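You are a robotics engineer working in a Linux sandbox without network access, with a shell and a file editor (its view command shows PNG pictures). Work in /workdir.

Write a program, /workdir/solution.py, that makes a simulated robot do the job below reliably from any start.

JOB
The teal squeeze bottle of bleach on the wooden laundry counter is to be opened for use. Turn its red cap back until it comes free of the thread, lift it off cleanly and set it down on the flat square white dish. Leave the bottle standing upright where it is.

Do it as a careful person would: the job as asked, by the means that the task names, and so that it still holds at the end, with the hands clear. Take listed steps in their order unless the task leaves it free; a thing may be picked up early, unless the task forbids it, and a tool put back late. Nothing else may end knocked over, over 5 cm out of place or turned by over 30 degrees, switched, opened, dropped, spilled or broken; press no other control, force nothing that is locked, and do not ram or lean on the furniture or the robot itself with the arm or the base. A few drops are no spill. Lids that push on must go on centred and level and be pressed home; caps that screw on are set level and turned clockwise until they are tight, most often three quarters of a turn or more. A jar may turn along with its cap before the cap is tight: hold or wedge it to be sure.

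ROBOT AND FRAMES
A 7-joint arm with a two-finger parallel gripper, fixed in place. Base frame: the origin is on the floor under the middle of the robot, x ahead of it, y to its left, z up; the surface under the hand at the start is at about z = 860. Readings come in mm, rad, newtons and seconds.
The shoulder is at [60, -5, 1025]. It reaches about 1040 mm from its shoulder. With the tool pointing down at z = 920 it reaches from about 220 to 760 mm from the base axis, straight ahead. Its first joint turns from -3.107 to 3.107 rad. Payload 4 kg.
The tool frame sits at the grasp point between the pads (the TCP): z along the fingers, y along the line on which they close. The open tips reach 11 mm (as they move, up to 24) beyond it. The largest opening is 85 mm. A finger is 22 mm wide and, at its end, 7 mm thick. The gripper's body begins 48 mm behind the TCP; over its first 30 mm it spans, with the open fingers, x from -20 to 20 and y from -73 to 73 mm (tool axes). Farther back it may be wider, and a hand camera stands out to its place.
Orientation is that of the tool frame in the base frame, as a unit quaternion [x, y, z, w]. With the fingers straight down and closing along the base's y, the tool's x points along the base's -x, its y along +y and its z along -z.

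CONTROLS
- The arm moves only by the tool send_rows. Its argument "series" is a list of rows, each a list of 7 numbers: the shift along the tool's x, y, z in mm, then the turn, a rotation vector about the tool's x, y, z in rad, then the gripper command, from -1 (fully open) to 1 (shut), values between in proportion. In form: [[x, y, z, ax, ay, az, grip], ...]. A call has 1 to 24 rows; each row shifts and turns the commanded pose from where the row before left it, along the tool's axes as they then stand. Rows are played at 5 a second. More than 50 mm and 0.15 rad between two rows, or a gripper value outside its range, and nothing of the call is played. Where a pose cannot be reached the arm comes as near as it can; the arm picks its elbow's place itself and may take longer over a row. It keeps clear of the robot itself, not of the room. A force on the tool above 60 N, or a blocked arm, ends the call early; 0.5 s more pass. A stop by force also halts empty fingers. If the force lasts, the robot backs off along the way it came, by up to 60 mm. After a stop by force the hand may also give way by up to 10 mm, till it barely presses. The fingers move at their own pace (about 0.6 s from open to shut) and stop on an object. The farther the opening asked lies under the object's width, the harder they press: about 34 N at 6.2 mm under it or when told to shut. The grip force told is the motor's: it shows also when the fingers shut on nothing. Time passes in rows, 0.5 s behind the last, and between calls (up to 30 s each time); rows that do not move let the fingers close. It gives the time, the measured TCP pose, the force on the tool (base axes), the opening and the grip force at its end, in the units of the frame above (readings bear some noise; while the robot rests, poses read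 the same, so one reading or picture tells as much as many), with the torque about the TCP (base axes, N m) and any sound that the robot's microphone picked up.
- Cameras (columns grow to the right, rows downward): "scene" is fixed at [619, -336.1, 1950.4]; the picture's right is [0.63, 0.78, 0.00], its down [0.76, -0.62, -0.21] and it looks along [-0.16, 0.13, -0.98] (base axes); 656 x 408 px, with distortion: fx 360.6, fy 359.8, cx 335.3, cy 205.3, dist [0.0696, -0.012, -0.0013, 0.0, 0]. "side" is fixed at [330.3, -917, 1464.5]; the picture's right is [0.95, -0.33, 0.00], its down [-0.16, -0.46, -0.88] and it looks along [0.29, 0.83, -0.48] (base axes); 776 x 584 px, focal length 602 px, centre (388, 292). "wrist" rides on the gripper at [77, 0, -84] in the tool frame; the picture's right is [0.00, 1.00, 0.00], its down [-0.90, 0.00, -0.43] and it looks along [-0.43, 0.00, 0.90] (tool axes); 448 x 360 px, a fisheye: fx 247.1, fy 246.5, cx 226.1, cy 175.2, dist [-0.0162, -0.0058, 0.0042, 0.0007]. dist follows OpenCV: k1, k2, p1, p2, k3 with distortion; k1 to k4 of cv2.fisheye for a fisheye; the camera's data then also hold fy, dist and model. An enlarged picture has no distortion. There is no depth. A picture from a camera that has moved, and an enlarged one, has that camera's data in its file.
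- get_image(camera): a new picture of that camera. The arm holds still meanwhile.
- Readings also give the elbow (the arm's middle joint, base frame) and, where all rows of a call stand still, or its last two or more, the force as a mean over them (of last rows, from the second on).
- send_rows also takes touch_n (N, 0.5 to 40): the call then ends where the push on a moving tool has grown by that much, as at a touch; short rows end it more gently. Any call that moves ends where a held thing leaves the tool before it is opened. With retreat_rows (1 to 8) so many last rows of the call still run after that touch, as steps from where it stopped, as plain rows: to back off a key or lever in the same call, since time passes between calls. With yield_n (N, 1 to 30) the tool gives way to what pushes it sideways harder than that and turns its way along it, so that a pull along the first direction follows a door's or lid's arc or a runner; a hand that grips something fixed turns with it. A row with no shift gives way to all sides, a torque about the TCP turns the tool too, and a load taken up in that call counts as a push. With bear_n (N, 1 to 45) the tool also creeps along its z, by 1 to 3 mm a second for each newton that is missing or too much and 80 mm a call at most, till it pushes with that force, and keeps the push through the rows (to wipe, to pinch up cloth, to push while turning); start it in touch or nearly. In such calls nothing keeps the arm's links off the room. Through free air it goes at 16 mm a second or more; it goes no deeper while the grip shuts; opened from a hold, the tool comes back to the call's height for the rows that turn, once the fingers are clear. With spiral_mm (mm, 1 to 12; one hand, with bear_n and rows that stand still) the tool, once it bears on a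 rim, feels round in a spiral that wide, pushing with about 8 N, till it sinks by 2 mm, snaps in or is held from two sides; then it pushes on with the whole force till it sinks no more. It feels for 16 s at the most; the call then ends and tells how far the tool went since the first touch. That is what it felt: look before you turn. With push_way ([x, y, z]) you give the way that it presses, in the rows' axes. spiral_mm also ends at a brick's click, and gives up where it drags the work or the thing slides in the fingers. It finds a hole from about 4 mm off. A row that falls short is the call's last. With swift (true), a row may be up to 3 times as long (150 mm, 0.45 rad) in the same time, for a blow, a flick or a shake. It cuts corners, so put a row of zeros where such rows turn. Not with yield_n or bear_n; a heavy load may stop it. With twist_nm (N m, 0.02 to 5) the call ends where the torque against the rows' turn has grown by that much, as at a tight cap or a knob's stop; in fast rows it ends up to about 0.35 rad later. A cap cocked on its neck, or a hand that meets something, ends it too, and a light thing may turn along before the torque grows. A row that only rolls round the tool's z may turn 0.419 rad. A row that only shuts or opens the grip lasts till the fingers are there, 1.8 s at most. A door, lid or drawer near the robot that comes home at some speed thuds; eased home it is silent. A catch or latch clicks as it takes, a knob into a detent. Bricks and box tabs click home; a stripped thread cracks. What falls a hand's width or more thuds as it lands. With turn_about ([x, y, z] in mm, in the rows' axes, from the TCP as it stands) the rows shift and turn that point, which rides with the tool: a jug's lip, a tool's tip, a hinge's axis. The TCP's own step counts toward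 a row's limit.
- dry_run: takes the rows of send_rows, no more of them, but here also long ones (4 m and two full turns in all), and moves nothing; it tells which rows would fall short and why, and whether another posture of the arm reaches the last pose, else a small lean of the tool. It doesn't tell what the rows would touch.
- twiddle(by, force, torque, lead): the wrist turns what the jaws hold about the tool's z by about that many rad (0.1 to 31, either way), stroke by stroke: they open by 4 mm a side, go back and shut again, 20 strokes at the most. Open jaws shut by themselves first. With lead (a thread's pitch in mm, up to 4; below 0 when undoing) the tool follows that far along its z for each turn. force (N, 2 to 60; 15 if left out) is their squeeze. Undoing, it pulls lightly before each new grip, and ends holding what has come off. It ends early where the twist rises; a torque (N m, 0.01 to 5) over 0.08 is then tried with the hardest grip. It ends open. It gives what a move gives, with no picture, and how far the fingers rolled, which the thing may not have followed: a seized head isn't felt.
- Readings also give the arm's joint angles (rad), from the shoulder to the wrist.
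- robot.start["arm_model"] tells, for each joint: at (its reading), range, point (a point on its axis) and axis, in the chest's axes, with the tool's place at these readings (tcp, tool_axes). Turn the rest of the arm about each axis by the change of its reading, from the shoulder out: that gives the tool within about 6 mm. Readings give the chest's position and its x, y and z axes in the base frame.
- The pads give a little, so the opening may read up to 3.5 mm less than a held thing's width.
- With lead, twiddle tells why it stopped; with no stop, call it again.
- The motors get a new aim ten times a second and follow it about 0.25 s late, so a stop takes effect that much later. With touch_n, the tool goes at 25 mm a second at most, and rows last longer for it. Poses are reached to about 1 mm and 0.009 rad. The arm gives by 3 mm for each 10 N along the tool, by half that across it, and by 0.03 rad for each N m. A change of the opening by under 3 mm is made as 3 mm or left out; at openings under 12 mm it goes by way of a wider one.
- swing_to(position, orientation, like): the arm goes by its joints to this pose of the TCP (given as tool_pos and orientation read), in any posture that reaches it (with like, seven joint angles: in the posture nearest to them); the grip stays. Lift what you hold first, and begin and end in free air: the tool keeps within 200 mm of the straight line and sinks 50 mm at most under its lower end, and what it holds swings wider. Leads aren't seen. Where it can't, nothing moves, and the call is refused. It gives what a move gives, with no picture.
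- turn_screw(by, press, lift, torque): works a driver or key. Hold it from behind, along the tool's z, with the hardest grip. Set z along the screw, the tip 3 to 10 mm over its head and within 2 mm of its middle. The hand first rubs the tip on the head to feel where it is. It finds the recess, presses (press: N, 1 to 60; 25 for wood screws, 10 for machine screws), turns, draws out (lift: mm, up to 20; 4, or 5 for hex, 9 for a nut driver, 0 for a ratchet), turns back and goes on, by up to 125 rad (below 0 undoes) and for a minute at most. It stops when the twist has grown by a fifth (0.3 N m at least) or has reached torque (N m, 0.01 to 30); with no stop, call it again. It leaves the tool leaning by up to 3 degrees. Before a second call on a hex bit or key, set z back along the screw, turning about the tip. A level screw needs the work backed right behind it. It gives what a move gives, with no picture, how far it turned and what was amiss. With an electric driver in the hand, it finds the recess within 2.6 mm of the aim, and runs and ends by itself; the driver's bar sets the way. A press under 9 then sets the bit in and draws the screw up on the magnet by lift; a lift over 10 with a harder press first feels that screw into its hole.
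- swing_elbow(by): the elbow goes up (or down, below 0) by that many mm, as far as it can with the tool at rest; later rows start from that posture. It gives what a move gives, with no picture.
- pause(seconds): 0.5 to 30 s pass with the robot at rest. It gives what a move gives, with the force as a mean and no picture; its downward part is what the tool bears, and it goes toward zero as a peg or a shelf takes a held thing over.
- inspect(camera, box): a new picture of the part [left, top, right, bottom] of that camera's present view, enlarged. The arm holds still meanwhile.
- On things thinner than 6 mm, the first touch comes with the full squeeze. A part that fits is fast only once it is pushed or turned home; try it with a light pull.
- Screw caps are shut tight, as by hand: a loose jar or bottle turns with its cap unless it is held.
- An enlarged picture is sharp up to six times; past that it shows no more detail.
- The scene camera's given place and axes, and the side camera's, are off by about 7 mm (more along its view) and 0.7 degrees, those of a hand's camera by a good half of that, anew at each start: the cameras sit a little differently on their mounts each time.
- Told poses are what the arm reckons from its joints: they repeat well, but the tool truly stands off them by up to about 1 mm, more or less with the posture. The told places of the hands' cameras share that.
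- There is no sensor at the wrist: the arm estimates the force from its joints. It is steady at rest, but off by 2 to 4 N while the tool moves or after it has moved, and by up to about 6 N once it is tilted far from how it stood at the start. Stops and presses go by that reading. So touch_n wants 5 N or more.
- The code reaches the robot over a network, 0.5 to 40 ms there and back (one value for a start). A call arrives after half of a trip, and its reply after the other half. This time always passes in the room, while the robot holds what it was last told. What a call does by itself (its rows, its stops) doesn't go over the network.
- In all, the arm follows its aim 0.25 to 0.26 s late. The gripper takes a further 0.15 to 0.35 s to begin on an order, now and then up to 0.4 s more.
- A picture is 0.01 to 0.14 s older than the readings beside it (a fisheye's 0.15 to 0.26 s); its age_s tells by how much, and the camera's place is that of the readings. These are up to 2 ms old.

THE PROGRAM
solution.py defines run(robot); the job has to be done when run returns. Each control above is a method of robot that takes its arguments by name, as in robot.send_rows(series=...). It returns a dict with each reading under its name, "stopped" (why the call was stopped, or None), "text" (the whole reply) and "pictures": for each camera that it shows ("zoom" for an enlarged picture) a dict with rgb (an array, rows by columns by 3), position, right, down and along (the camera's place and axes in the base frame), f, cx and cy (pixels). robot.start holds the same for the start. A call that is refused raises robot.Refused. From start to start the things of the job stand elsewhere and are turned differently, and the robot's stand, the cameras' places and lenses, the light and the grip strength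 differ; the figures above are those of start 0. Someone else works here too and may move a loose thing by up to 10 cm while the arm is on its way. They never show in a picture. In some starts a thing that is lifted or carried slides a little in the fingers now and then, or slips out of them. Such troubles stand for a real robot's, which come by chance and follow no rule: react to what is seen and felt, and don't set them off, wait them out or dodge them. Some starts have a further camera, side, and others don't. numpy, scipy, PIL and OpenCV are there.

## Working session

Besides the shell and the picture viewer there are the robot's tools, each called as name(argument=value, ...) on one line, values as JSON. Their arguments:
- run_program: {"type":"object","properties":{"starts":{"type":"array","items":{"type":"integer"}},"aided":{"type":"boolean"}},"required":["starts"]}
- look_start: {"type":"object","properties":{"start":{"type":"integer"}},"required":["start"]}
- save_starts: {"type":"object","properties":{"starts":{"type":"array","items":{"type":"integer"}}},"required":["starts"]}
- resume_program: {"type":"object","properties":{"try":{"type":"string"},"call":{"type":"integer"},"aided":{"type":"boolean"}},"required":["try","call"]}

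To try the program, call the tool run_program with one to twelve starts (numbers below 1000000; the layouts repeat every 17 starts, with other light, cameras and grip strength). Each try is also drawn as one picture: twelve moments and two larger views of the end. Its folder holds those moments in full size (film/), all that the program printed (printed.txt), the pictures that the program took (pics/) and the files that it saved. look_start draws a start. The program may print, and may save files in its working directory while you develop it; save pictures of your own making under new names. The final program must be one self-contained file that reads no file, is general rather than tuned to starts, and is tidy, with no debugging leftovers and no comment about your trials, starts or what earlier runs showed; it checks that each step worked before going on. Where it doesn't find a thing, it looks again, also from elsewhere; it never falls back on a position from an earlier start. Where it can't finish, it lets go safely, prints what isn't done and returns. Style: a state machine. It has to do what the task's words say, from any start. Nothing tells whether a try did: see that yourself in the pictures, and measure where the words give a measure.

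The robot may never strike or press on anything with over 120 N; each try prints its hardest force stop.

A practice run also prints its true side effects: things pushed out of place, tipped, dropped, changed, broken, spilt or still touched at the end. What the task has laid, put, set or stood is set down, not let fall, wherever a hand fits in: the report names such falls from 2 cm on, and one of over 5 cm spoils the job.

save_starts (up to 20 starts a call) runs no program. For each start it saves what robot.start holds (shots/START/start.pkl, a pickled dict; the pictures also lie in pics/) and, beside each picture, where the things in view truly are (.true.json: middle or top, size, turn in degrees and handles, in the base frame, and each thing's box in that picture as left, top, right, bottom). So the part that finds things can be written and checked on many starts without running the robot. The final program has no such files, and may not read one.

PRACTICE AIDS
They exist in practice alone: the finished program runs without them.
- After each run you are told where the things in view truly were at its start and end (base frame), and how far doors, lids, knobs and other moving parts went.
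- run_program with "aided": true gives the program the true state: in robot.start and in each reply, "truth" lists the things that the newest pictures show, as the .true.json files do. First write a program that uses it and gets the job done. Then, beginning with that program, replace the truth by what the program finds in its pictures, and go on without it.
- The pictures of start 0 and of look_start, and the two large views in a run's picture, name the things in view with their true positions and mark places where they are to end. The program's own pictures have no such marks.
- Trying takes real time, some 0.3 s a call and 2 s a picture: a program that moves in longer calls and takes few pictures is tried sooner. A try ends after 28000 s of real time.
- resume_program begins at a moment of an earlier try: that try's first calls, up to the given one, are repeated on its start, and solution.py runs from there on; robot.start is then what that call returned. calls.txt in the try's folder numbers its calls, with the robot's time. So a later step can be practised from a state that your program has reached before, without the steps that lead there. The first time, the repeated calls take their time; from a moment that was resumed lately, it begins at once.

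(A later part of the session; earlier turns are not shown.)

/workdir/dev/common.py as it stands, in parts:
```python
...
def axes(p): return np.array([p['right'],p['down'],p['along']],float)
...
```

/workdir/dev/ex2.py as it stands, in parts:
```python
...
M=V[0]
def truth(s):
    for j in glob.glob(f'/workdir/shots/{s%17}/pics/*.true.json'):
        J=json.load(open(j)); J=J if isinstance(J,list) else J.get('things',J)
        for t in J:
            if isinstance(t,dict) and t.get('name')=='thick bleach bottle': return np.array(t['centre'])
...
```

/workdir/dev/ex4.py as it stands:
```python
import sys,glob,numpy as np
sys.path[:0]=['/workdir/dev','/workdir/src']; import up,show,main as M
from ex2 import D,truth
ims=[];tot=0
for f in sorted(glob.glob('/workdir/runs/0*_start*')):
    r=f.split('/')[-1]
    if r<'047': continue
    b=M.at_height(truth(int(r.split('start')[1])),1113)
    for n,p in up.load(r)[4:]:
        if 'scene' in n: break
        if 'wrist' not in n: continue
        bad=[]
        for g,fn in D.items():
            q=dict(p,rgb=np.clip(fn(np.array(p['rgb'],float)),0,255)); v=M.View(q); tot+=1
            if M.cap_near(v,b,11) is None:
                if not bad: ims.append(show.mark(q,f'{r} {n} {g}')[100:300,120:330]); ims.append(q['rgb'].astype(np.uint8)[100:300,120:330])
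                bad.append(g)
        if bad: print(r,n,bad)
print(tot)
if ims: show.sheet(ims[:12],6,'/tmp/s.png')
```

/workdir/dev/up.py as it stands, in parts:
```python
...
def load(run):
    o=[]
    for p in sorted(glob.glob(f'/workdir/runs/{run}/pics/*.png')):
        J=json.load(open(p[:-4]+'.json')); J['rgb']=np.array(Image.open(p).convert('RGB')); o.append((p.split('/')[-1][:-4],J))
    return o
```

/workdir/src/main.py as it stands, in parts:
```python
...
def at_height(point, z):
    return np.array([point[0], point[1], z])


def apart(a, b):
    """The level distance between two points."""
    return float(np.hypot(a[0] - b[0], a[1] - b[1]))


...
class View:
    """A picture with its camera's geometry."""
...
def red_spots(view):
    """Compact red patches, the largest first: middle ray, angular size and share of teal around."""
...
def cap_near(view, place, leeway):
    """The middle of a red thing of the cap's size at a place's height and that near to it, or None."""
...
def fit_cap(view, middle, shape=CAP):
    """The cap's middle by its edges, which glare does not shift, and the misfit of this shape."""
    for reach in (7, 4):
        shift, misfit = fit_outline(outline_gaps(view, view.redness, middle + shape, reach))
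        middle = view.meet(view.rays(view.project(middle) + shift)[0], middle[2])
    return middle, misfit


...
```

View /tmp/s.png

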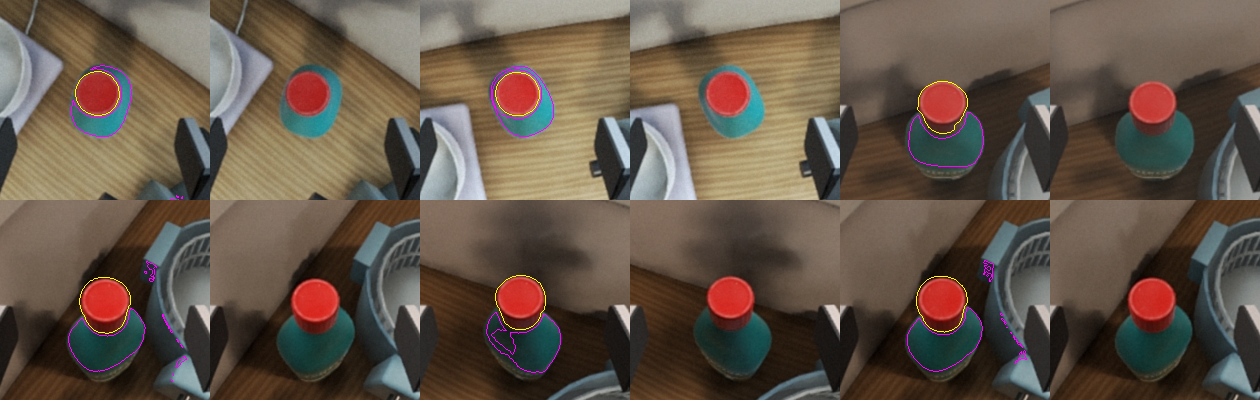

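```bash
cd /workdir && sed -i 's/cap_near(v,b,11)/cap_near(v,b,30)/' dev/ex4.py && python dev/ex4.py && cat > dev/gates.py <<'P'
import sys,glob,numpy as np
sys.path[:0]=['/workdir/dev','/workdir/src']; import up,main as M
from ex2 import truth
CAM=np.array([[0,1,0],[-.9,0,-.43],[-.43,0,.9]]); CAM/=np.linalg.norm(CAM,axis=1,keepdims=True)
G={k:[] for k in('resid','err','land','pinch','big','small')}
for f in sorted(glob.glob('/workdir/runs/0*_start*')):
    r=f.split('/')[-1]
    if r<'047': continue
    b=M.at_height(truth(int(r.split('start')[1])),1112); W=[]
    for n,p in up.load(r)[4:]:
        if 'scene' in n: break
        if 'wrist' in n: W.append(p)
    W=W[-12:]; sh=np.zeros(3)
    for k in range(3):
        b[2]=(1112,1113,1115)[k]; S=[];Y=[]
        for p in W[4*k:4*k+3]:
            A=M.View(p).axes; v=M.View(p,A.T@sh); m=M.fit_cap(v,M.cap_near(v,b,70))[0]; S.append(complex(*m[:2])); Y.append(np.arctan2(A[0,1],A[0,0]))
        T=np.column_stack([np.ones(3),np.exp(1j*np.array(Y))]); fit=np.linalg.lstsq(T,np.array(S),rcond=None)[0]; top=np.array([fit[0].real,fit[0].imag,b[2]])
        G['resid'].append((np.abs(T@fit-S).max(),r))
        if k==0: G['err'].append((M.apart(top,b),r))
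        ray=(m-v.eye)/np.linalg.norm(m-v.eye); sh=sh+A@np.cross(ray,np.cross(top-m,ray))
        p=W[4*k+3]; v=M.View(p,M.View(p).axes.T@sh); m=M.cap_near(v,b,70)
        G['pinch' if k==2 else 'land'].append((M.apart(m,top),r))
        s=M.red_spots(v)[0]; q=s.size*np.linalg.norm(m-v.eye)/36; G['big'].append((q,r)); G['small'].append((-q,r))
for k,x in G.items(): print(k,[(round(float(a),2),r[9:]) for a,r in sorted(x)[::-1][:5]])
P
python dev/gates.py
```

```text
048_start31337 005_wrist ['bright']
048_start31337 043_wrist ['bright']
052_start5102 049_wrist ['haze']
052_start5102 112_wrist ['haze']
4224
resid [(0.76, '6803'), (0.64, '28916'), (0.63, '654329'), (0.6, '654329'), (0.57, '123456')]
err [(2.17, '654329'), (2.06, '15308'), (1.4, '6803'), (1.4, '102'), (1.24, '31337')]
land [(5.33, '25514'), (5.04, '31337'), (4.61, '25514'), (4.53, '31337'), (4.48, '108')]
pinch [(3.54, '31337'), (3.18, '654329'), (3.16, '108'), (2.56, '112'), (2.5, '20411')]
big [(1.12, '108'), (1.12, '108'), (1.11, '654329'), (1.11, '654329'), (1.11, '25514')]
small [(-0.85, '15308'), (-0.86, '5102'), (-0.88, '999999'), (-0.88, '2026'), (-0.88, '106')]
```

View /tmp/s.png

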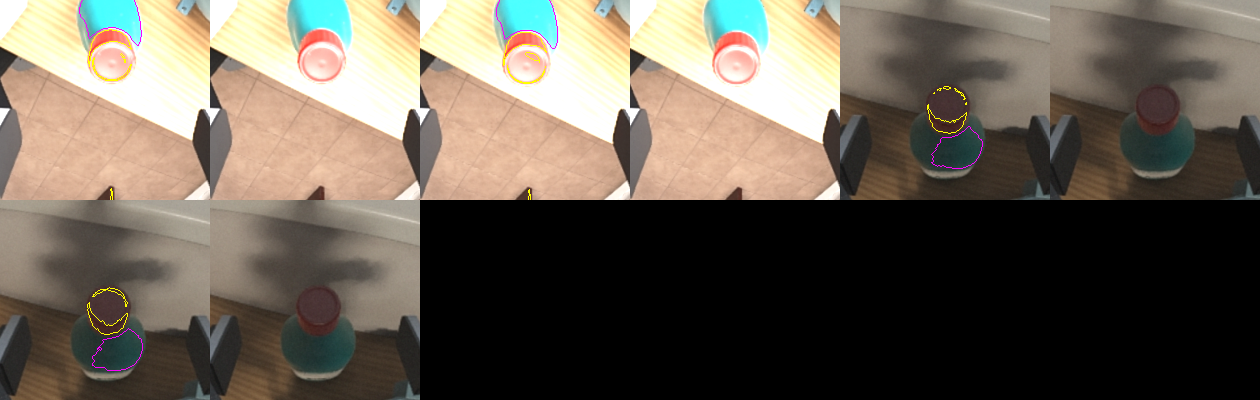

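```bash
cd /workdir && wc -l src/main.py && cat src/main.py | head -420
```

```text
965 src/main.py
"""Open the bleach bottle: unscrew its red cap and set it down on the white dish.

One arm cannot hold the bottle, so it pins it instead: the hand lies on top of the cap, presses
the bottle onto the counter and turns the cap by friction. The freed cap is then pinched, lifted
straight off and set down by touch. Lengths are in mm, angles in rad and forces in N.
"""
from collections import Counter, namedtuple
from itertools import product

import cv2
import numpy as np
from scipy.spatial.transform import Rotation

UP = np.array([0.0, 0.0, 1.0])

# The things. Rings are cross-sections, each a height and two half widths; their heights count from
# the cap's middle and from the bottle's foot.
COUNTER_Z = 860.0
CAP_WIDTH, CAP_HEIGHT = 36.0, 28.0
CAP_TOP_Z = COUNTER_Z + 266.0
CAP_RINGS = ((-14, 17.7, 17.7), (12.5, 17.7, 17.7), (14, 16.2, 16.2))
BOTTLE_RINGS = ((0, 43, 34), (120, 43, 34), (156, 43, 34), (169, 41.5, 33), (200, 29, 22.5), (228, 14, 14))
BOTTLE_WEIGHT = 6.5
DISH_HALF, DISH_FLOOR_Z, DISH_RIM_Z = 55.0, COUNTER_Z + 4.0, COUNTER_Z + 7.0

# The handling.
WIDE_OPEN = 85.0
PINCH_POINT = np.array([0.0, 0.0, 8.0])        # on the pads, in the tool frame
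CLEAR_Z = CAP_TOP_Z + 110                      # up here the hand swings over all that is on the counter
HOVER = 4.0                                    # over the cap's top, between strokes
TEST_LIFT = 14.0                               # enough to take up the bottle's weight
HARD_PRESS, LIGHT_PRESS = 55.0, 20.0           # on a tight cap, on a loosened one
HARD_STROKE, TEST_STROKE = 0.18, 0.45          # under the hard press, then under the light one
LOOSE_TURN, FREE_TURN = np.radians([45, 360])  # of the cap, from its seat

Pose = namedtuple("Pose", "position axes")
Spot = namedtuple("Spot", "ray size teal")

# How the hand lies on the cap: its tilt from the vertical, the point that touches (tool frame),
# its opening, its turn for each row, how far it may sweep to either side, and the (back, up)
# offset of the pose from which it comes in. Where the palm does not reach, the knuckles bear the
# hard press, and the pads' sides, with which the fingers stick out less, the light one.
Stance = namedtuple("Stance", "tilt contact opening pace sweep entry")
PALM = Stance(0.0, np.array([0.0, 0.0, -48.0]), WIDE_OPEN, 0.1, 2.2, (0, 65))
KNUCKLES = Stance(np.radians(81), np.array([-15.0, 0.0, -28.0]), 24.0, 0.06, 0.45, (65, 14))
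PADS = Stance(np.radians(90), np.array([-11.7, 0.0, 4.0]), 14.0, 0.06, 0.45, (38, 14))


class Unfinished(Exception):
    """The job cannot be carried further."""


class Hindered(Exception):
    """The arm did not get where it was sent."""


class Slipped(Exception):
    """The cap has left the fingers."""


# ---------------------------------------------------------------------------------- geometry

def turn(vector):
    return Rotation.from_rotvec(vector).as_matrix()


def turn_vector(matrix):
    return Rotation.from_matrix(matrix).as_rotvec()


def toward(heading):
    return np.array([np.cos(heading), np.sin(heading), 0.0])


def at_height(point, z):
    return np.array([point[0], point[1], z])


def apart(a, b):
    """The level distance between two points."""
    return float(np.hypot(a[0] - b[0], a[1] - b[1]))


def hand_axes(heading, tilt):
    """Fingers tilted from straight down toward the heading, with the camera on the upper side."""
    z = np.sin(tilt) * toward(heading) - np.cos(tilt) * UP
    y = toward(heading - np.pi / 2)
    return np.column_stack([np.cross(y, z), y, z])


def moved(pose, shift):
    return Pose(pose.position + shift, pose.axes)


def misses(pose, goal, tolerance):
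    return (np.linalg.norm(goal.position - pose.position) > tolerance
            or np.linalg.norm(turn_vector(goal.axes @ pose.axes.T)) > tolerance / 120)


def solid(rings, roundness=1.0):
    """Points on a solid's cross-sections; a roundness under 1 makes them squarer than ellipses."""
    circle = np.array([toward(angle) for angle in np.radians(np.arange(0, 360, 4))])
    section = np.sign(circle) * np.abs(circle) ** roundness
    return np.vstack([section * [a, b, 0] + height * UP for height, a, b in rings])


CAP, BOTTLE = solid(CAP_RINGS), solid(BOTTLE_RINGS, 0.75)


# ------------------------------------------------------------------------------------ vision

class View:
    """A picture with its camera's geometry."""

    def __init__(self, picture, shift=0.0):
        self.rgb = cv2.GaussianBlur(np.asarray(picture["rgb"], np.float32), (0, 0), 0.8)
        self.eye = np.array(picture["position"], float) + shift
        self.axes = np.array([picture[key] for key in ("right", "down", "along")], float)
        self.focal = np.array([picture["f"], picture.get("fy", picture["f"])], float)
        self.centre = np.array([picture["cx"], picture["cy"]], float)
        self.fisheye = picture.get("model") == "fisheye"
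        self.dist = np.array(picture.get("dist", np.zeros(5)), float)
        r, g, b = cv2.split(self.rgb)
        self.redness, self.tealness, self.blueness = r - g, (g + b) / 2 - r, np.log((b + 8) / (r + 8))
        self.red = np.minimum(r - np.maximum(g, b), r - 2 * g + b) > np.minimum(0.26 * (r + 15), 60)
        self.teal = np.minimum(g, b) - r > 0.2 * (np.maximum(g, b) + 10)

    def project(self, points):
        """Pixels of base-frame points; those far out of view land outside the picture."""
        local = (np.atleast_2d(points) - self.eye) @ self.axes.T
        flat = local[:, :2] / np.maximum(local[:, 2:], 1e-6)
        radius = np.linalg.norm(flat, axis=1, keepdims=True) + 1e-9
        if self.fisheye:
            angle = np.arctan(radius)
            flat = flat * angle / radius * np.polyval([*self.dist[::-1], 1], angle ** 2)
        else:
            k1, k2, p1, p2, k3 = self.dist
            skew = np.array([p2, p1])
            gain = np.polyval([k3, k2, k1, 1], radius ** 2) + 2 * (flat @ skew)[:, None]
            flat = np.where(radius < 1.5, flat * gain + skew * radius ** 2, 9.0)
        return flat * self.focal + self.centre

    def rays(self, pixels):
        matrix = np.array([[self.focal[0], 0, self.centre[0]], [0, self.focal[1], self.centre[1]], [0, 0, 1]])
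        lens = cv2.fisheye if self.fisheye else cv2
        flat = lens.undistortPoints(np.array(pixels, float).reshape(-1, 1, 2), matrix, self.dist)[:, 0]
        rays = np.column_stack([flat, np.ones(len(flat))]) @ self.axes
        return rays / np.linalg.norm(rays, axis=1, keepdims=True)

    def meet(self, ray, z):
        """Where a ray of this camera crosses a height."""
        return self.eye + ray * (z - self.eye[2]) / min(ray[2], -1e-6)

    def sample(self, image, points):
        """An image's values at a grid of base-frame points, zero out of view."""
        pixels = self.project(points.reshape(-1, 3)).reshape(*points.shape[:2], 2)
        return cv2.remap(image.astype(np.float32), pixels.astype(np.float32), None, cv2.INTER_LINEAR)


def level_grid(centre, half, cell, z):
    steps = np.arange(-(half // cell), half // cell + 1) * cell
    x, y = np.meshgrid(centre[0] + steps, centre[1] + steps)
    return np.dstack([x, y, np.full(x.shape, z)])


def red_spots(view):
    """Compact red patches, the largest first: middle ray, angular size and share of teal around."""
    spots = []
    for contour in cv2.findContours(view.red.astype(np.uint8), cv2.RETR_EXTERNAL, cv2.CHAIN_APPROX_NONE)[0]:
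        hull = cv2.convexHull(contour)
        if cv2.contourArea(contour) < 20 or cv2.contourArea(hull) < 1.3 * cv2.minEnclosingCircle(hull)[1] ** 2:
            continue
        outline = view.rays(hull)
        frame = np.linalg.svd(outline)[2]
        frame *= np.sign(frame[0] @ outline[0])
        local = outline @ frame.T
        moments = cv2.moments((local[:, 1:] / local[:, :1]).astype(np.float32))
        ray = np.array([moments["m00"], moments["m10"], moments["m01"]]) @ frame
        patch = cv2.fillConvexPoly(np.zeros(view.red.shape, np.uint8), hull, 1)
        reach = int(np.sqrt(patch.sum())) | 1
        around = cv2.dilate(patch, np.ones((reach, reach), np.uint8)) > patch
        spots.append(Spot(ray / np.linalg.norm(ray), np.sqrt(moments["m00"]), view.teal[around].mean()))
    return sorted(spots, key=lambda spot: -spot.size)


def cap_sized(view, spot, middle):
    return 0.68 < spot.size * np.linalg.norm(middle - view.eye) / CAP_WIDTH < 1.25


def detect_cap(view, *heights, on_bottle=False):
    """The middle of a red thing that has the cap's size at one of these heights, or None."""
    for spot in red_spots(view):
        for z in heights:
            middle = view.meet(spot.ray, z)
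            if cap_sized(view, spot, middle) and (spot.teal > 0.04 or not on_bottle):
                return middle
    return None


def cap_near(view, place, leeway):
    """The middle of a red thing of the cap's size at a place's height and that near to it, or None."""
    for spot in red_spots(view):
        middle = view.meet(spot.ray, place[2])
        if cap_sized(view, spot, middle) and apart(middle, place) < leeway:
            return middle
    return None


def cross_sight_cap(first, second):
    """The middle of a red thing of the cap's size where the rays of two views cross, or None."""
    for a, b in product(red_spots(first), red_spots(second)):
        reach = np.linalg.lstsq(np.column_stack([a.ray, -b.ray]), second.eye - first.eye, rcond=None)[0]
        middle = first.eye + reach[0] * a.ray
        miss = np.linalg.norm(second.eye + reach[1] * b.ray - middle)
        if reach[0] > 0 and miss < 10 and cap_sized(first, a, middle):
            return middle
    return None


def outline_gaps(view, image, points, reach, heights=(-np.inf, np.inf)):
    """Along a convex solid's outline: the outward normals, and how many pixels out the image falls."""
    pixels = view.project(points)
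    hull = cv2.convexHull(pixels.astype(np.float32), returnPoints=False)[:, 0]
    corners = np.column_stack([pixels, points[:, 2]])[np.r_[hull, hull[0]]]
    run_length = np.r_[0, np.cumsum(np.linalg.norm(np.diff(corners[:, :2], axis=0), axis=1))]
    stations = np.linspace(0, run_length[-1], 150, endpoint=False)
    x, y, z = (np.interp(stations, run_length, column) for column in corners.T)
    normals = np.column_stack([np.roll(y, -1) - np.roll(y, 1), np.roll(x, 1) - np.roll(x, -1)])
    normals /= np.linalg.norm(normals, axis=1, keepdims=True)
    steps = np.linspace(-reach, reach, 8 * reach + 1)
    probes = np.column_stack([x, y])[:, None] + steps[:, None] * normals[:, None]
    profiles = cv2.remap(image, probes.astype(np.float32), None, cv2.INTER_CUBIC)
    gaps = steps[4:-4][(profiles[:, :-8] - profiles[:, 8:]).argmax(axis=1)]
    return np.column_stack([normals, gaps])[(z > heights[0]) & (z < heights[1])]


def fit_outline(gaps):
    """The shift in pixels that, with some swelling, closes an outline's gaps, and the misfit left."""
    terms, weights = np.column_stack([gaps[:, :2], np.ones(len(gaps))]), np.ones(len(gaps))
    for _ in range(10):
        fit = np.linalg.lstsq(terms * weights[:, None], gaps[:, 2] * weights, rcond=None)[0]
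        weights = 1 / np.hypot(1, (terms @ fit - gaps[:, 2]) / 0.7)
    return fit[:2], -np.log(weights).mean()


def fit_cap(view, middle, shape=CAP):
    """The cap's middle by its edges, which glare does not shift, and the misfit of this shape."""
    for reach in (7, 4):
        shift, misfit = fit_outline(outline_gaps(view, view.redness, middle + shape, reach))
        middle = view.meet(view.rays(view.project(middle) + shift)[0], middle[2])
    return middle, misfit


def lying_axis(view, middle):
    """The heading of the cap's axis if it lies on its side, or None if it stands."""
    shapes = {heading: CAP @ turn(np.pi / 2 * toward(heading + np.pi / 2)).T
              for heading in np.radians(np.arange(0, 180, 15))}
    shapes[None] = CAP
    return min(shapes, key=lambda heading: fit_cap(view, middle, shapes[heading])[1])


def bottle_yaw(sights):
    """The heading of the oval bottle's long axis, from its shoulders' outline in several views."""
    def misfit(yaw):
        shape = BOTTLE @ turn(yaw * UP).T
        return fit_outline(np.vstack([
            outline_gaps(view, view.tealness, at_height(middle, COUNTER_Z) + shape, 5, COUNTER_Z + np.r_[130, 205])
            for view, middle in sights]))[1]
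    return min(np.radians(np.arange(0, 180, 2)), key=misfit)


def standing_bottle(view, place):
    """The place if teal shoulders show there at the height of a standing bottle's, or None."""
    return place if view.sample(view.teal, level_grid(place, 24, 4, COUNTER_Z + 180)).mean() > 0.3 else None


def detect_dish(view, centre, half, contrast):
    """The middle of an even, colourless square of the dish's size that stands out so much, or None."""
    cell = 3.0
    grid = level_grid(centre, half, cell, DISH_RIM_Z)
    colour = np.log(view.sample(view.rgb, grid) + 8)
    usable = cv2.erode((view.sample(~view.red, grid) > 0.99).astype(np.float32), np.ones((5, 5), np.uint8))
    tint = colour[..., 2] - colour[..., 0]
    white = 0.5 * colour[..., 2] - np.abs(tint - 0.1)
    kernel = level_grid((0, 0), 90, cell, 0)

    def mean(image, region, unseen):
        weights = (region / region.sum()).astype(np.float32)
        share, total = (cv2.filter2D(part, -1, weights, borderType=cv2.BORDER_CONSTANT)
                        for part in (usable, image * usable))
        return np.where(share > 0.4, total / np.maximum(share, 0.4), unseen)

    score = np.full(tint.shape, -np.inf)
    for angle in np.radians(np.arange(0, 90, 7.5)):
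        steps = []
        for side, end in np.ndindex(4, 2):
            out = kernel @ toward(angle + side * np.pi / 2) - DISH_HALF
            along = kernel @ toward(angle + (side + 2 * end + 1) * np.pi / 2)
            strip = (along >= 0) & (along < DISH_HALF - 10)
            step = (mean(white, strip & (out > -13) & (out < -2), np.nan)
                    - mean(white, strip & (out > 2) & (out < 11), np.nan))
            steps.append(np.nan_to_num(step))
        score = np.maximum(score, np.sort(steps, axis=0)[:4].mean(axis=0))
    floor = np.linalg.norm(kernel, axis=2) < DISH_HALF - 9
    level = mean(tint, floor, 1.0)
    spread = np.sqrt(np.maximum(mean(tint ** 2, floor, 1.0) - level ** 2, 0))
    score -= 2 * spread + 2 * np.maximum(np.abs(level) - 0.3, 0)
    return grid.reshape(-1, 3)[score.argmax()] if score.max() > contrast else None


def clutter(view, place, heading):
    """How much stands beside a place on one side; blue and teal things, the tall ones, weigh most."""
    out, across = np.meshgrid(np.arange(60, 165, 5), np.arange(-70, 71, 5))
    points = place + out[..., None] * toward(heading) + across[..., None] * toward(heading + np.pi / 2)
    return float(np.clip(view.sample(view.blueness, points) + 0.2, 0, 1).mean())


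def bare_wood(view, place):
    """The share of a hand's room round a place that has the counter's colour."""
    return float(np.mean(view.sample(view.blueness, level_grid(place, 70, 5, COUNTER_Z)) < -0.35))


# --------------------------------------------------------------------------------------- arm

class Kinematics:
    """The arm's reach, and how it gives under load."""

    JOINT_STIFFNESS = 900.0  # N m per rad
    GIVE_ACROSS, GIVE_ALONG = 0.15, 0.3  # mm per N
    GIVE_TURN = 0.03  # rad per N m
    LEAST_ELBOW_BEND = 0.37

    def __init__(self, start):
        model, chest = start["arm_model"], np.array(start["chest axes"], float)
        self.rest = np.array(model["at"], float)
        self.limits = np.array(model["range"], float) + [0.02, -0.02]
        self.limits[3, 0] = self.LEAST_ELBOW_BEND
        self.points = np.array(model["point"]) @ chest + start["chest position"]
        self.hinges = np.array(model["axis"]) @ chest
        self.tool = Pose(np.array(model["tcp"]) @ chest + start["chest position"],
                         turn(turn_vector((np.array(model["tool_axes"]) @ chest).T)))
        self.shoulder = at_height(self.points[0], self.points[1][2])

    def forward(self, joints):
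        """The tool's pose and Jacobian (metres and rad)."""
        axes, shift, points, hinges = np.eye(3), np.zeros(3), [], []
        for point, hinge, swivel in zip(self.points, self.hinges, turn(self.hinges * (joints - self.rest)[:, None])):
            points.append(axes @ point + shift)
            hinges.append(axes @ hinge)
            shift, axes = shift + axes @ (point - swivel @ point), axes @ swivel
        pose = Pose(axes @ self.tool.position + shift, axes @ self.tool.axes)
        return pose, np.hstack([np.cross(hinges, pose.position - points) / 1000, hinges]).T

    def solve(self, pose, joints):
        """Joint angles for a pose, near the given ones."""
        for _ in range(40):
            now, jacobian = self.forward(joints)
            error = np.r_[(pose.position - now.position) / 1000, turn_vector(pose.axes @ now.axes.T)]
            if np.linalg.norm(error) < 1e-3:
                break
            step = jacobian.T @ np.linalg.solve(jacobian @ jacobian.T + 1e-4 * np.eye(6), error)
            joints = np.clip(joints + step / max(1, np.abs(step).max() / 0.3), *self.limits.T)
        return joints

    def heading(self, point):
        return float(np.arctan2(point[1] - self.shoulder[1], point[0] - self.shoulder[0]))

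    def posture(self, pose):
        """Joint angles with the elbow up and the wrist's rolls in mid range."""
        return self.solve(pose, np.array([self.heading(pose.position), 0.4, 0, 1.5, 0, 0.5, 0]))

    def reaches(self, pose):
        return not misses(self.forward(self.posture(pose))[0], pose, 1.2)

    def drawn_in(self, pose):
        """The pose, moved toward the shoulder as far as needed to be within reach."""
        inward = -toward(self.heading(pose.position))
        nearer = (moved(pose, distance * inward) for distance in range(0, 300, 10))
        return next(filter(self.reaches, nearer), pose)

    def least_tilt(self, point):
        """The steepest hand that reaches a point."""
        for tilt in np.radians(np.arange(0, 66, 5)):
            if self.reaches(Pose(point, hand_axes(self.heading(point), tilt))):
                return tilt
        raise Unfinished("a place that the hand has to get to is out of reach")

    def loaded(self, pose, joints, contact, force, torque=0.0):
        """The pose to command so that the tool stays at `pose` while it presses down and twists."""
        push, along = -force * UP, pose.axes[:, 2]
        moment = np.cross(pose.axes @ contact / 1000, push) + torque * UP
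        jacobian = self.forward(self.solve(pose, joints))[1]
        sag = jacobian @ jacobian.T @ np.r_[push, moment] / self.JOINT_STIFFNESS
        give = self.GIVE_ACROSS * push + (self.GIVE_ALONG - self.GIVE_ACROSS) * (push @ along) * along
        return Pose(pose.position + 1000 * sag[:3] + give, turn(sag[3:] + self.GIVE_TURN * moment) @ pose.axes)


class Arm:
    """Moves by base-frame poses; keeps the commanded pose (aim) and the last readings."""

    def __init__(self, robot):
        self.robot = robot
        self.model = Kinematics(robot.start)
        self.opening = WIDE_OPEN
        self.holding = False
        self.camera_shift = np.zeros(3)  # corrects the wrist camera's given place, in tool axes
        self.read(robot.start)
        self.aim = self.pose

    def read(self, reply):
        """Take in a call's readings and notice a lost cap. False if the call was stopped."""
        self.pose = Pose(np.array(reply["tool_pos"], float), Rotation.from_quat(reply["orientation"]).as_matrix())
        self.joints = np.array(reply["joint angles"], float)
        self.support = reply["ft_force"][2]
        self.width = reply["width"]
        if reply["stopped"]:
            self.aim = self.pose
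        if self.holding and not self.cap_wide():
            self.holding, self.aim = False, self.pose
            raise Slipped
```

```bash
cd /workdir && sed -n 421,1000p src/main.py
```

```text
        return not reply["stopped"]

    def play(self, poses, **options):
        """Play one row for each pose. False if the arm was stopped."""
        rows = []
        for pose in poses:
            shift = self.aim.axes.T @ (pose.position - self.aim.position)
            twist = turn_vector(self.aim.axes.T @ pose.axes)
            rows.append([*shift.tolist(), *twist.tolist(), 1 - 2 * self.opening / WIDE_OPEN])
            self.aim = pose
        return all(self.read(self.robot.send_rows(series=rows[first:first + 24], **options))
                   for first in range(0, len(rows), 24))

    def move(self, *goals, step=20.0, twist=0.12, rest=0, **options):
        """Go through the goals in straight lines, then rest for some rows."""
        poses, last = [], self.aim
        for goal in goals:
            shift, spin = goal.position - last.position, turn_vector(goal.axes @ last.axes.T)
            count = int(max(np.linalg.norm(shift) / step, np.linalg.norm(spin) / twist)) + 1
            poses += [Pose(last.position + part * shift, turn(part * spin) @ last.axes)
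                      for part in np.arange(1, count + 1) / count]
            last = goal
        return self.play(poses + [last] * rest, **options)

    def travel(self, *goals, **options):
        """Move through free air and come to rest. True if the tool stands at the last goal."""
        self.aim = self.pose
        if not self.move(*goals, rest=2, **options):
            return False
        if misses(self.pose, goals[-1], 1.2):
            self.aim = self.pose
            self.move(goals[-1], rest=2, **options)
        return not misses(self.pose, goals[-1], 4.0)

    def swing(self, pose, joints=None, splits=2):
        """Go by the joints into a good posture; if that strays too far, by way of the middle."""
        joints = self.model.posture(pose) if joints is None else joints
        try:
            self.read(self.robot.swing_to(position=pose.position.tolist(), like=joints.tolist(),
                                          orientation=Rotation.from_matrix(pose.axes).as_quat().tolist()))
        except self.robot.Refused:
            halfway = (self.joints + joints) / 2
            middle = self.model.forward(halfway)[0]
            middle = moved(middle, max(pose.position[2] - middle.position[2], 0) * UP)
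            return (splits > 0 and self.swing(middle, self.model.solve(middle, halfway), splits - 1)
                    and self.swing(pose, joints, splits - 1))
        self.aim = self.pose
        return not misses(self.pose, pose, 8.0)

    def set_opening(self, opening):
        if opening != self.opening:
            self.opening, self.holding = opening, False
            self.play([self.aim] * 3)

    def cap_wide(self):
        return CAP_HEIGHT - 6 < self.width < CAP_WIDTH + 12

    def grip(self):
        """Shut the fingers. True if they stop on something as wide as the cap."""
        self.set_opening(0.0)
        self.holding = self.cap_wide()
        return self.holding

    def look(self, camera="wrist"):
        shift = self.pose.axes @ self.camera_shift if camera == "wrist" else 0.0
        return View(self.robot.get_image(camera=camera)["pictures"][camera], shift)

    def correct_camera(self, view, seen, true):
        """Learn from a point that the wrist camera has just shown off its true place."""
        ray = (seen - view.eye) / np.linalg.norm(seen - view.eye)
        self.camera_shift += self.pose.axes.T @ np.cross(ray, np.cross(true - seen, ray))


# --------------------------------------------------------------------------------------- job

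class Job:
    """The state machine: each state is a method that returns the next one, or None at the end.

    find_bottle > measure_bottle > loosen > measure_bottle > unscrew > measure_bottle > pinch_cap
    > lift_cap > find_dish > aim_at_dish > set_down > verify. The other states recover from faults.
    """

    MOST_VISITS = 8  # of any state but measure_bottle, which stands between the others

    def __init__(self, robot):
        self.robot = robot
        self.arm = Arm(robot)
        self.model = self.arm.model
        self.fixed_cameras = [name for name in ("scene", "side") if name in robot.start["pictures"]]
        self.to_do = "unscrewing the cap, lifting it off and setting it on the dish"
        self.top = None               # the middle of the cap's top while it is on the bottle
        self.place = self.yaw = None  # of the bottle, as last measured
        self.bottle_turn = 0.0        # how far the hand has turned the bottle along
        self.undone = 0.0             # how far it has turned the cap on the bottle
        self.stance = PALM            # in which the hand last landed on the cap
        self.hard_press = HARD_PRESS  # lessened if it trips the arm's force stop
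        self.idle_support = 0.0       # the upward force that is read with a free hand
        self.pinch = None             # the pose in which the cap was last taken
        self.pinch_tilt = None        # the hand's tilt at which the held cap stands upright
        self.lifted = False           # whether the cap is off the bottle
        self.dish = None              # the middle of the dish, at the height of its rim
        self.loose_cap = None         # the middle of a cap that has left the fingers
        self.overview = None          # the last view from above of the dish or the loose cap
        self.side_step = 80.0         # between the two viewpoints over a loose cap
        self.bad_headings = []        # those at which the hand did not get down

    def run(self):
        state, visits = self.find_bottle, Counter()
        try:
            while state:
                visits[state] += state != self.measure_bottle
                if visits[state] > self.MOST_VISITS:
                    raise Unfinished(f"the step '{state.__name__}' keeps failing")
                try:
                    state = state()
                except Slipped:
                    state = self.find_loose_cap
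                except Hindered:
                    state = self.start_over
            print("Done: the cap lies on the dish and the bottle stands open in its place.")
        except (Unfinished, self.robot.Refused) as reason:
            self.let_go()
            print(f"Not done: {self.to_do} ({reason}).")

    # ---- states

    def find_bottle(self):
        middle = self.search(lambda view: detect_cap(view, CAP_TOP_Z - CAP_HEIGHT / 2, on_bottle=True),
                             "the capped bottle")
        self.top = at_height(middle, CAP_TOP_Z if self.top is None else self.top[2])
        return self.measure_bottle

    def measure_bottle(self):
        """Check the last strokes: the cap has turned on its thread if the bottle has not turned."""
        sights = self.survey()
        if not sights:
            return self.find_bottle
        yaw = bottle_yaw(sights)
        if self.place is not None and apart(self.place, self.top) < 20:
            along = (yaw - self.yaw + np.pi / 2) % np.pi - np.pi / 2
            self.bottle_turn += along
            self.undone = max(self.undone - along, 0.0)
        self.place, self.yaw = self.top, yaw
        if self.bottle_turn > np.radians(17 if self.undone < np.pi else 26):
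            return self.turn_bottle_back
        if self.undone < LOOSE_TURN:
            return self.loosen
        return self.unscrew if self.undone < FREE_TURN else self.pinch_cap

    def loosen(self):
        """Break the cap loose under a hard press, then try whether a light one is enough."""
        if self.land(KNUCKLES):
            yaws = HARD_STROKE * np.arange(5) - KNUCKLES.sweep
            if self.bear_on(yaws[0]) and all(map(self.hard_stroke, yaws, yaws[1:])):
                self.ease_off(yaws[-1])
                self.turn_lightly(TEST_STROKE)
            self.leave_cap()
        return self.measure_bottle

    def turn_bottle_back(self):
        """Under a light press the bottle follows its cap, once that is snug again."""
        if self.land(KNUCKLES):
            self.turn_lightly(-self.bottle_turn - np.clip(self.undone - 0.4, 0, 0.7 * FREE_TURN))
            self.leave_cap()
        return self.measure_bottle

    def unscrew(self):
        if self.land(PADS):
            self.turn_lightly(1.1 * FREE_TURN - self.undone)
            self.leave_cap()
        return self.measure_bottle

    def pinch_cap(self):
        """Take the freed cap by its sides, from as steeply above as the arm reaches."""
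        self.pinch_tilt = self.model.least_tilt(self.top + 55 * UP)
        self.pinch = self.pinch_pose(self.top, self.model.heading(self.top))
        self.arm.set_opening(60.0)
        self.go(moved(self.pinch, 45 * UP))
        view, middle = self.sight_cap(14)
        if middle is None:
            return self.find_bottle
        self.arm.correct_camera(view, middle, at_height(self.top, middle[2]))
        return self.lift_cap if self.take_cap() else self.find_bottle

    def lift_cap(self):
        """Pull a little first: a cap that is still on its thread brings the bottle's weight along."""
        self.arm.move(moved(self.pinch, TEST_LIFT * UP), step=3, rest=3)
        if self.idle_support - self.arm.support > 0.62 * BOTTLE_WEIGHT:
            self.arm.move(self.pinch, step=2, rest=1)
            self.release()
            self.undone = 0.0
            return self.measure_bottle
        self.lifted, self.to_do = True, "setting the cap on the dish"
        self.arm.move(moved(self.pinch, 45 * UP), step=5)
        return self.find_dish

    def find_dish(self):
        ahead = self.model.shoulder + 200 * toward(0.0)
        self.dish = self.search(lambda view: detect_dish(view, ahead, 860, 0.2), "the dish")
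        return self.aim_at_dish

    def aim_at_dish(self):
        """Carry the cap over the dish and measure the dish's place from there."""
        self.overview = self.look_down(self.dish)
        dish = detect_dish(self.overview, self.dish, 240, 0.14)
        if dish is None:
            self.stand_aside()
            return self.find_dish
        shift, self.dish = apart(dish, self.dish), dish
        return self.set_down if shift < 40 else self.aim_at_dish

    def set_down(self):
        """Look at the dish once more from close by, lower the cap until it touches and let go."""
        heading = self.clearest_heading(self.dish)
        over = self.pinch_pose(self.dish + CAP_HEIGHT * UP, heading)
        self.come_down(moved(over, -110 * over.axes[:, 2]), heading)
        dish = detect_dish(self.arm.look(), self.dish, 110, 0.08)
        if dish is None or apart(dish, self.dish) > 25:
            return self.aim_at_dish
        rest = self.pinch_pose(at_height(dish, COUNTER_Z + CAP_HEIGHT), heading)
        self.come_down(moved(rest, 25 * UP), heading)
        if not self.lower(rest):
            return self.aim_at_dish
        self.release()
        return self.verify

    def verify(self):
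        """With the hand clear, see that the cap is on the dish and that the bottle stands."""
        view = self.look_down(self.dish)
        dish = detect_dish(view, self.dish, 240, 0.14)
        on_dish = at_height(self.dish if dish is None else dish, DISH_FLOOR_Z + CAP_HEIGHT / 2)
        if cap_near(view, on_dish, DISH_HALF - CAP_WIDTH / 2 - 4) is None:
            return self.find_loose_cap
        self.to_do = "making sure that the bottle still stands"
        self.search(lambda view: standing_bottle(view, self.place), "the bottle in its place")
        return None

    def find_loose_cap(self):
        """Look for a cap that has left the fingers, and measure its place from two viewpoints."""
        heights = COUNTER_Z + np.array([16, 100, 180, 250])
        rough = self.search(lambda view: detect_cap(view, *heights), "the cap")
        side = self.look_down(rough, aside=self.side_step)
        self.overview = self.look_down(rough)
        self.loose_cap = cross_sight_cap(self.overview, side)
        if self.loose_cap is None:
            self.side_step *= -1
            return self.find_loose_cap
        if self.loose_cap[2] < COUNTER_Z - 40:
            raise Unfinished("the cap has fallen off the counter")
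        self.lifted, self.to_do = self.loose_cap[2] < CAP_TOP_Z - 50, "setting the cap on the dish"
        return self.pick_up_cap if self.lifted else self.find_bottle

    def pick_up_cap(self):
        """Take a fallen cap, across its axis if it lies on its side."""
        middle = self.loose_cap
        if middle[2] < COUNTER_Z + 38:
            middle = at_height(middle, COUNTER_Z + 16)
        self.pinch_tilt = self.model.least_tilt(middle + 110 * UP)
        heading = self.clearest_heading(middle, lying_axis(self.overview, middle))
        self.arm.set_opening(66.0)
        self.come_down(self.pinch_pose(middle + 75 * UP, heading), heading)
        seen = cap_near(self.arm.look(), middle, 30)
        if seen is None:
            return self.find_loose_cap
        self.pinch = self.pinch_pose(seen + 13 * UP, heading)
        self.go(moved(self.pinch, 45 * UP), touch_n=12)
        if not self.take_cap():
            self.bad_headings.append(heading)
            return self.find_loose_cap
        self.arm.move(moved(self.pinch, 70 * UP), step=8)
        self.rise()
        return self.find_dish

    def start_over(self):
        """After a move that fell short: get clear and look afresh."""
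        self.rise()
        if self.arm.holding:
            return self.find_dish
        return self.find_loose_cap if self.lifted else self.find_bottle

    # ---- looking

    def views(self):
        """Views from the fixed cameras; then from all cameras, with the hand at several places."""
        yield from map(self.arm.look, self.fixed_cameras)
        for heading, tilt in product((0.0, 0.9, -0.9), np.radians([15, 45])):
            point = at_height(self.model.shoulder + 380 * toward(heading), CLEAR_Z + 60)
            self.swing_over(Pose(point, hand_axes(heading, tilt)))
            self.arm.move(rest=2)
            yield from map(self.arm.look, self.fixed_cameras + ["wrist"])

    def search(self, finder, name):
        """The first place within reach that the finder gives for a view."""
        for found in map(finder, self.views()):
            if found is not None and apart(found, self.model.shoulder) < 1050:
                return found
        raise Unfinished(f"{name} is not to be seen")

    def sight_cap(self, leeway):
        """A view from the wrist, and the middle of the cap on the bottle in it, or None."""
        view = self.arm.look()
        middle = cap_near(view, self.top - CAP_HEIGHT / 2 * UP, leeway)
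        return view, None if middle is None else fit_cap(view, middle)[0]

    def lookouts(self):
        """Three poses, by their yaw, with the fingers pointing at the cap as steeply as the arm reaches."""
        for tilt in np.radians(np.arange(0, 86, 5)):
            poses = {}
            for yaw in np.array([1, 0, -1]) * (1 - 0.35 * tilt):
                axes = hand_axes(self.model.heading(self.top) + yaw, tilt)
                poses[yaw] = Pose(self.top + 25 * UP - 55 * axes[:, 2], axes)
            if all(map(self.model.reaches, poses.values())):
                return poses
        raise Unfinished("the bottle is out of reach")

    def survey(self):
        """Measure the cap's place from three sides. Gives the sights, or None if it isn't there.

        The camera's own error turns with the hand, which tells it apart from the cap's place.
        """
        self.swing_over(self.lookouts()[0.0])
        self.arm.set_opening(WIDE_OPEN)
        for _ in range(4):
            sights, lookouts = [], self.lookouts()
            for pose in lookouts.values():
                self.go(pose)
                view, middle = self.sight_cap(70)
                if middle is None:
                    return None
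                sights.append((view, middle))
            seen = np.array([complex(*middle[:2]) for _, middle in sights])
            terms = np.column_stack([np.ones(3), np.exp(1j * np.array(list(lookouts)))])
            fit = np.linalg.lstsq(terms, seen, rcond=None)[0]
            if np.abs(terms @ fit - seen).max() > 3.5:
                self.top = at_height(middle, self.top[2])
                continue
            before, self.top = self.top, np.array([fit[0].real, fit[0].imag, self.top[2]])
            if apart(before, self.top) < 12:
                self.arm.correct_camera(view, middle, at_height(self.top, middle[2]))
                return sights
        return None

    def look_down(self, place, aside=0.0):
        """A view from the wrist, with the fingers pointing at a place from above."""
        heading, distance = self.model.heading(place), apart(place, self.model.shoulder) - 30
        out = np.clip(distance, 290, 500)
        point = self.model.shoulder + out * toward(heading) + aside * toward(heading + np.pi / 2)
        self.rise(CAP_TOP_Z + 45)
        self.go(Pose(at_height(point, CAP_TOP_Z + 60), hand_axes(heading, np.arctan2(max(distance - out, 0), 320))))
        return self.arm.look()

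    def clearest_heading(self, place, axis=None):
        """The hand's heading at a place that keeps its overhanging side off the things nearby."""
        radial, tilted = self.model.heading(place), self.pinch_tilt > np.radians(12)
        offsets = (0.9, 1.3, 0.45, 0.0) if tilted else (2.4, 2.0, 1.6, 1.2, 0.8, 0.4, 0.0)
        headings = [radial + sign * offset for offset in offsets for sign in (-1, 1)]

        def risk(heading):
            overhang = heading + np.pi * tilted
            return (round(clutter(self.overview, place, overhang), 2)
                    + max(1 - apart(place + 100 * toward(overhang), self.place) / 130, 0)
                    + sum(abs(heading - bad) < 0.5 for bad in self.bad_headings)
                    + (0 if axis is None else 0.3 * abs(np.sin(heading - axis)))
                    + 9 * (not self.model.reaches(self.pinch_pose(place + 110 * UP, heading))))
        return min(headings, key=risk)

    # ---- moving about

    def go(self, *goals, **options):
        if not self.arm.travel(*goals, **options):
            raise Hindered

    def raised(self, pose, z):
        """A pose taken up to a height, and drawn in toward the robot where the wall may be near."""
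        back = np.clip(apart(pose.position, self.model.shoulder) - 590, 0, 100)
        goal = pose.position - back * toward(self.model.heading(pose.position))
        return self.model.drawn_in(Pose(at_height(goal, max(z, goal[2])), pose.axes))

    def rise(self, z=CLEAR_Z):
        if self.arm.pose.position[2] < z - 5:
            self.arm.travel(self.raised(self.arm.pose, z))

    def swing_over(self, pose):
        """Get over a pose by the joints or, where the robot's own stand is in their way, straight."""
        self.rise()
        over = self.raised(pose, CLEAR_Z)
        if not self.arm.swing(over):
            self.go(over)

    def stand_aside(self):
        """Get the arm out of the fixed cameras' view of the dish."""
        heading = self.model.heading(self.dish)
        heading -= np.copysign(0.7, heading)
        self.swing_over(Pose(self.model.shoulder + 380 * toward(heading), hand_axes(heading, 0.0)))

    def come_down(self, pose, heading):
        """Get over a pose at the present height and sink to it, ready to stop at a touch."""
        over = self.model.drawn_in(Pose(at_height(pose.position, self.arm.pose.position[2]), pose.axes))
        if not (self.arm.travel(over) and self.arm.travel(pose, touch_n=12)):
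            self.bad_headings.append(heading)
            raise Hindered

    # ---- pressing and turning

    def on_cap(self, yaw, back=0.0, up=0.0):
        """The pose in which the hand lies on the cap, or one that is offset from it."""
        heading = self.model.heading(self.top) + yaw
        axes = hand_axes(heading, self.stance.tilt)
        return Pose(self.top - axes @ self.stance.contact - back * toward(heading) + up * UP, axes)

    def pressing(self, yaw, force, torque=0.0):
        return self.model.loaded(self.on_cap(yaw), self.arm.joints, self.stance.contact, force, torque)

    def contact_height(self):
        return (self.arm.pose.position + self.arm.pose.axes @ self.stance.contact)[2]

    def entry(self):
        return self.on_cap(0.0, *self.stance.entry)

    def land(self, far_stance):
        """Take a last look, feel for the cap's top and hover over it. False if it isn't there."""
        self.stance = PALM
        if not self.model.reaches(self.entry()):
            self.stance = far_stance
            self.swing_over(self.entry())
        self.go(self.entry())
        if self.sight_cap(11)[1] is None:
            return False
        self.arm.set_opening(self.stance.opening)
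        felt = self.arm.travel(self.on_cap(0.0, up=HOVER), step=5, touch_n=10)
        self.idle_support = self.arm.support
        felt = felt and not self.arm.move(self.on_cap(0.0, up=-14), step=2, touch_n=7)
        if felt and abs(self.contact_height() - self.top[2]) < 5:
            self.top = at_height(self.top, self.contact_height())
            self.go(self.on_cap(0.0, up=HOVER))
            return True
        self.go(moved(self.arm.pose, 6 * UP), self.entry(), step=10)
        return False

    def leave_cap(self):
        self.arm.travel(moved(self.arm.pose, max(self.top[2] + HOVER - self.contact_height(), 0) * UP))
        self.hover_to(0.0)
        self.go(self.entry(), step=12)

    def hover_to(self, yaw):
        """Swing the hand round the cap's axis, just clear of its top."""
        now = turn_vector(self.arm.pose.axes @ self.on_cap(0.0).axes.T)[2]
        yaws = np.linspace(now, yaw, 2 + int(abs(yaw - now) / 0.13))
        return self.arm.move(*(self.on_cap(part, up=HOVER) for part in yaws), twist=0.14)

    def bear_on(self, yaw):
        """Press lightly on the cap; True if it is felt to bear the hand."""
        return (self.hover_to(yaw)
                and self.arm.move(self.on_cap(yaw), self.pressing(yaw, LIGHT_PRESS), step=6, rest=1)
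                and self.arm.support - self.idle_support > LIGHT_PRESS / 2)

    def ease_off(self, yaw):
        self.arm.move(self.on_cap(yaw), self.on_cap(yaw, up=HOVER), step=8)

    def hard_stroke(self, start, end):
        """Press hard, turn and ease off again, all in one call: the arm gives too far to rest so."""
        force = self.hard_press - max(self.idle_support - 1, 0)
        poses = [self.pressing(start, part * force) for part in (0.6, 0.8, 0.92, 0.98, 1, 1)]
        poses += [self.pressing(yaw, force, 0.4) for yaw in [*np.linspace(start, end, 14), end]]
        poses += [self.pressing(end, load) for load in (0.65 * force, LIGHT_PRESS, LIGHT_PRESS)]
        if self.arm.play(poses):
            self.undone += end - start
            return True
        self.hard_press -= 2.5
        return False

    def light_stroke(self, start, end):
        """Turn the cap under a light press, following it up its thread."""
        yaws = np.linspace(start, end, 2 + int(abs(end - start) / self.stance.pace))
        if not (self.bear_on(start) and self.arm.play([self.pressing(yaw, LIGHT_PRESS) for yaw in yaws[1:]])):
            return False
        if abs(self.contact_height() - self.top[2]) > 5:
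            return False
        self.top = at_height(self.top, self.contact_height())
        self.undone += end - start
        self.ease_off(end)
        return True

    def turn_lightly(self, angle):
        """Turn the cap stroke by stroke, as long as the strokes go well."""
        count = int(np.ceil(abs(angle) / (2 * self.stance.sweep)))
        for _ in range(count):
            if not self.light_stroke(-angle / count / 2, angle / count / 2):
                break

    # ---- holding

    def pinch_pose(self, top, heading):
        """The pads on the sides of a standing cap, their tips just short of its lower edge."""
        axes = hand_axes(heading, self.pinch_tilt)
        return Pose(at_height(top - axes @ PINCH_POINT, top[2] - 1.5), axes)

    def take_cap(self):
        """Come down to the pinch pose and shut the fingers. True if they hold the cap."""
        if self.arm.travel(self.pinch, step=5, touch_n=10):
            self.arm.move(moved(self.pinch, TEST_LIFT * UP), step=3, rest=3)
            self.idle_support = self.arm.support
            self.arm.move(self.pinch, step=4, rest=1)
            if self.arm.grip():
                return True
        self.release()
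        return False

    def lower(self, rest):
        """Lower the cap gently to a pose. True if it has met something there."""
        for _ in range(3):
            touched = not self.arm.move(moved(rest, -14 * UP), step=1.7, touch_n=6)
            if self.arm.pose.position[2] < rest.position[2] + 14:
                break
        return touched

    def release(self):
        self.arm.set_opening(max(self.arm.opening, 56.0))
        self.arm.move(moved(self.arm.aim, 45 * UP), step=8)

    def put_cap_aside(self):
        """Set a cap that is still held down on a bare part of the counter."""
        if not self.arm.holding:
            return
        inward = self.model.heading(self.place) + np.pi
        spots = [at_height(self.place + reach * toward(inward + offset), COUNTER_Z)
                 for reach in (170, 250) for offset in np.linspace(-1.5, 1.5, 9)]
        self.overview = self.look_down(spots[4])
        spot = max(spots, key=lambda spot: bare_wood(self.overview, spot))
        heading = self.clearest_heading(spot)
        rest = self.pinch_pose(spot + CAP_HEIGHT * UP, heading)
        self.come_down(moved(rest, 25 * UP), heading)
        if self.lower(rest):
            self.release()

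    def let_go(self):
        for step in (self.put_cap_aside, self.rise):
            try:
                step()
            except (Hindered, Slipped, self.robot.Refused):
                print(f"While letting go, the step '{step.__name__}' failed.")


def run(robot):
    Job(robot).run()
```

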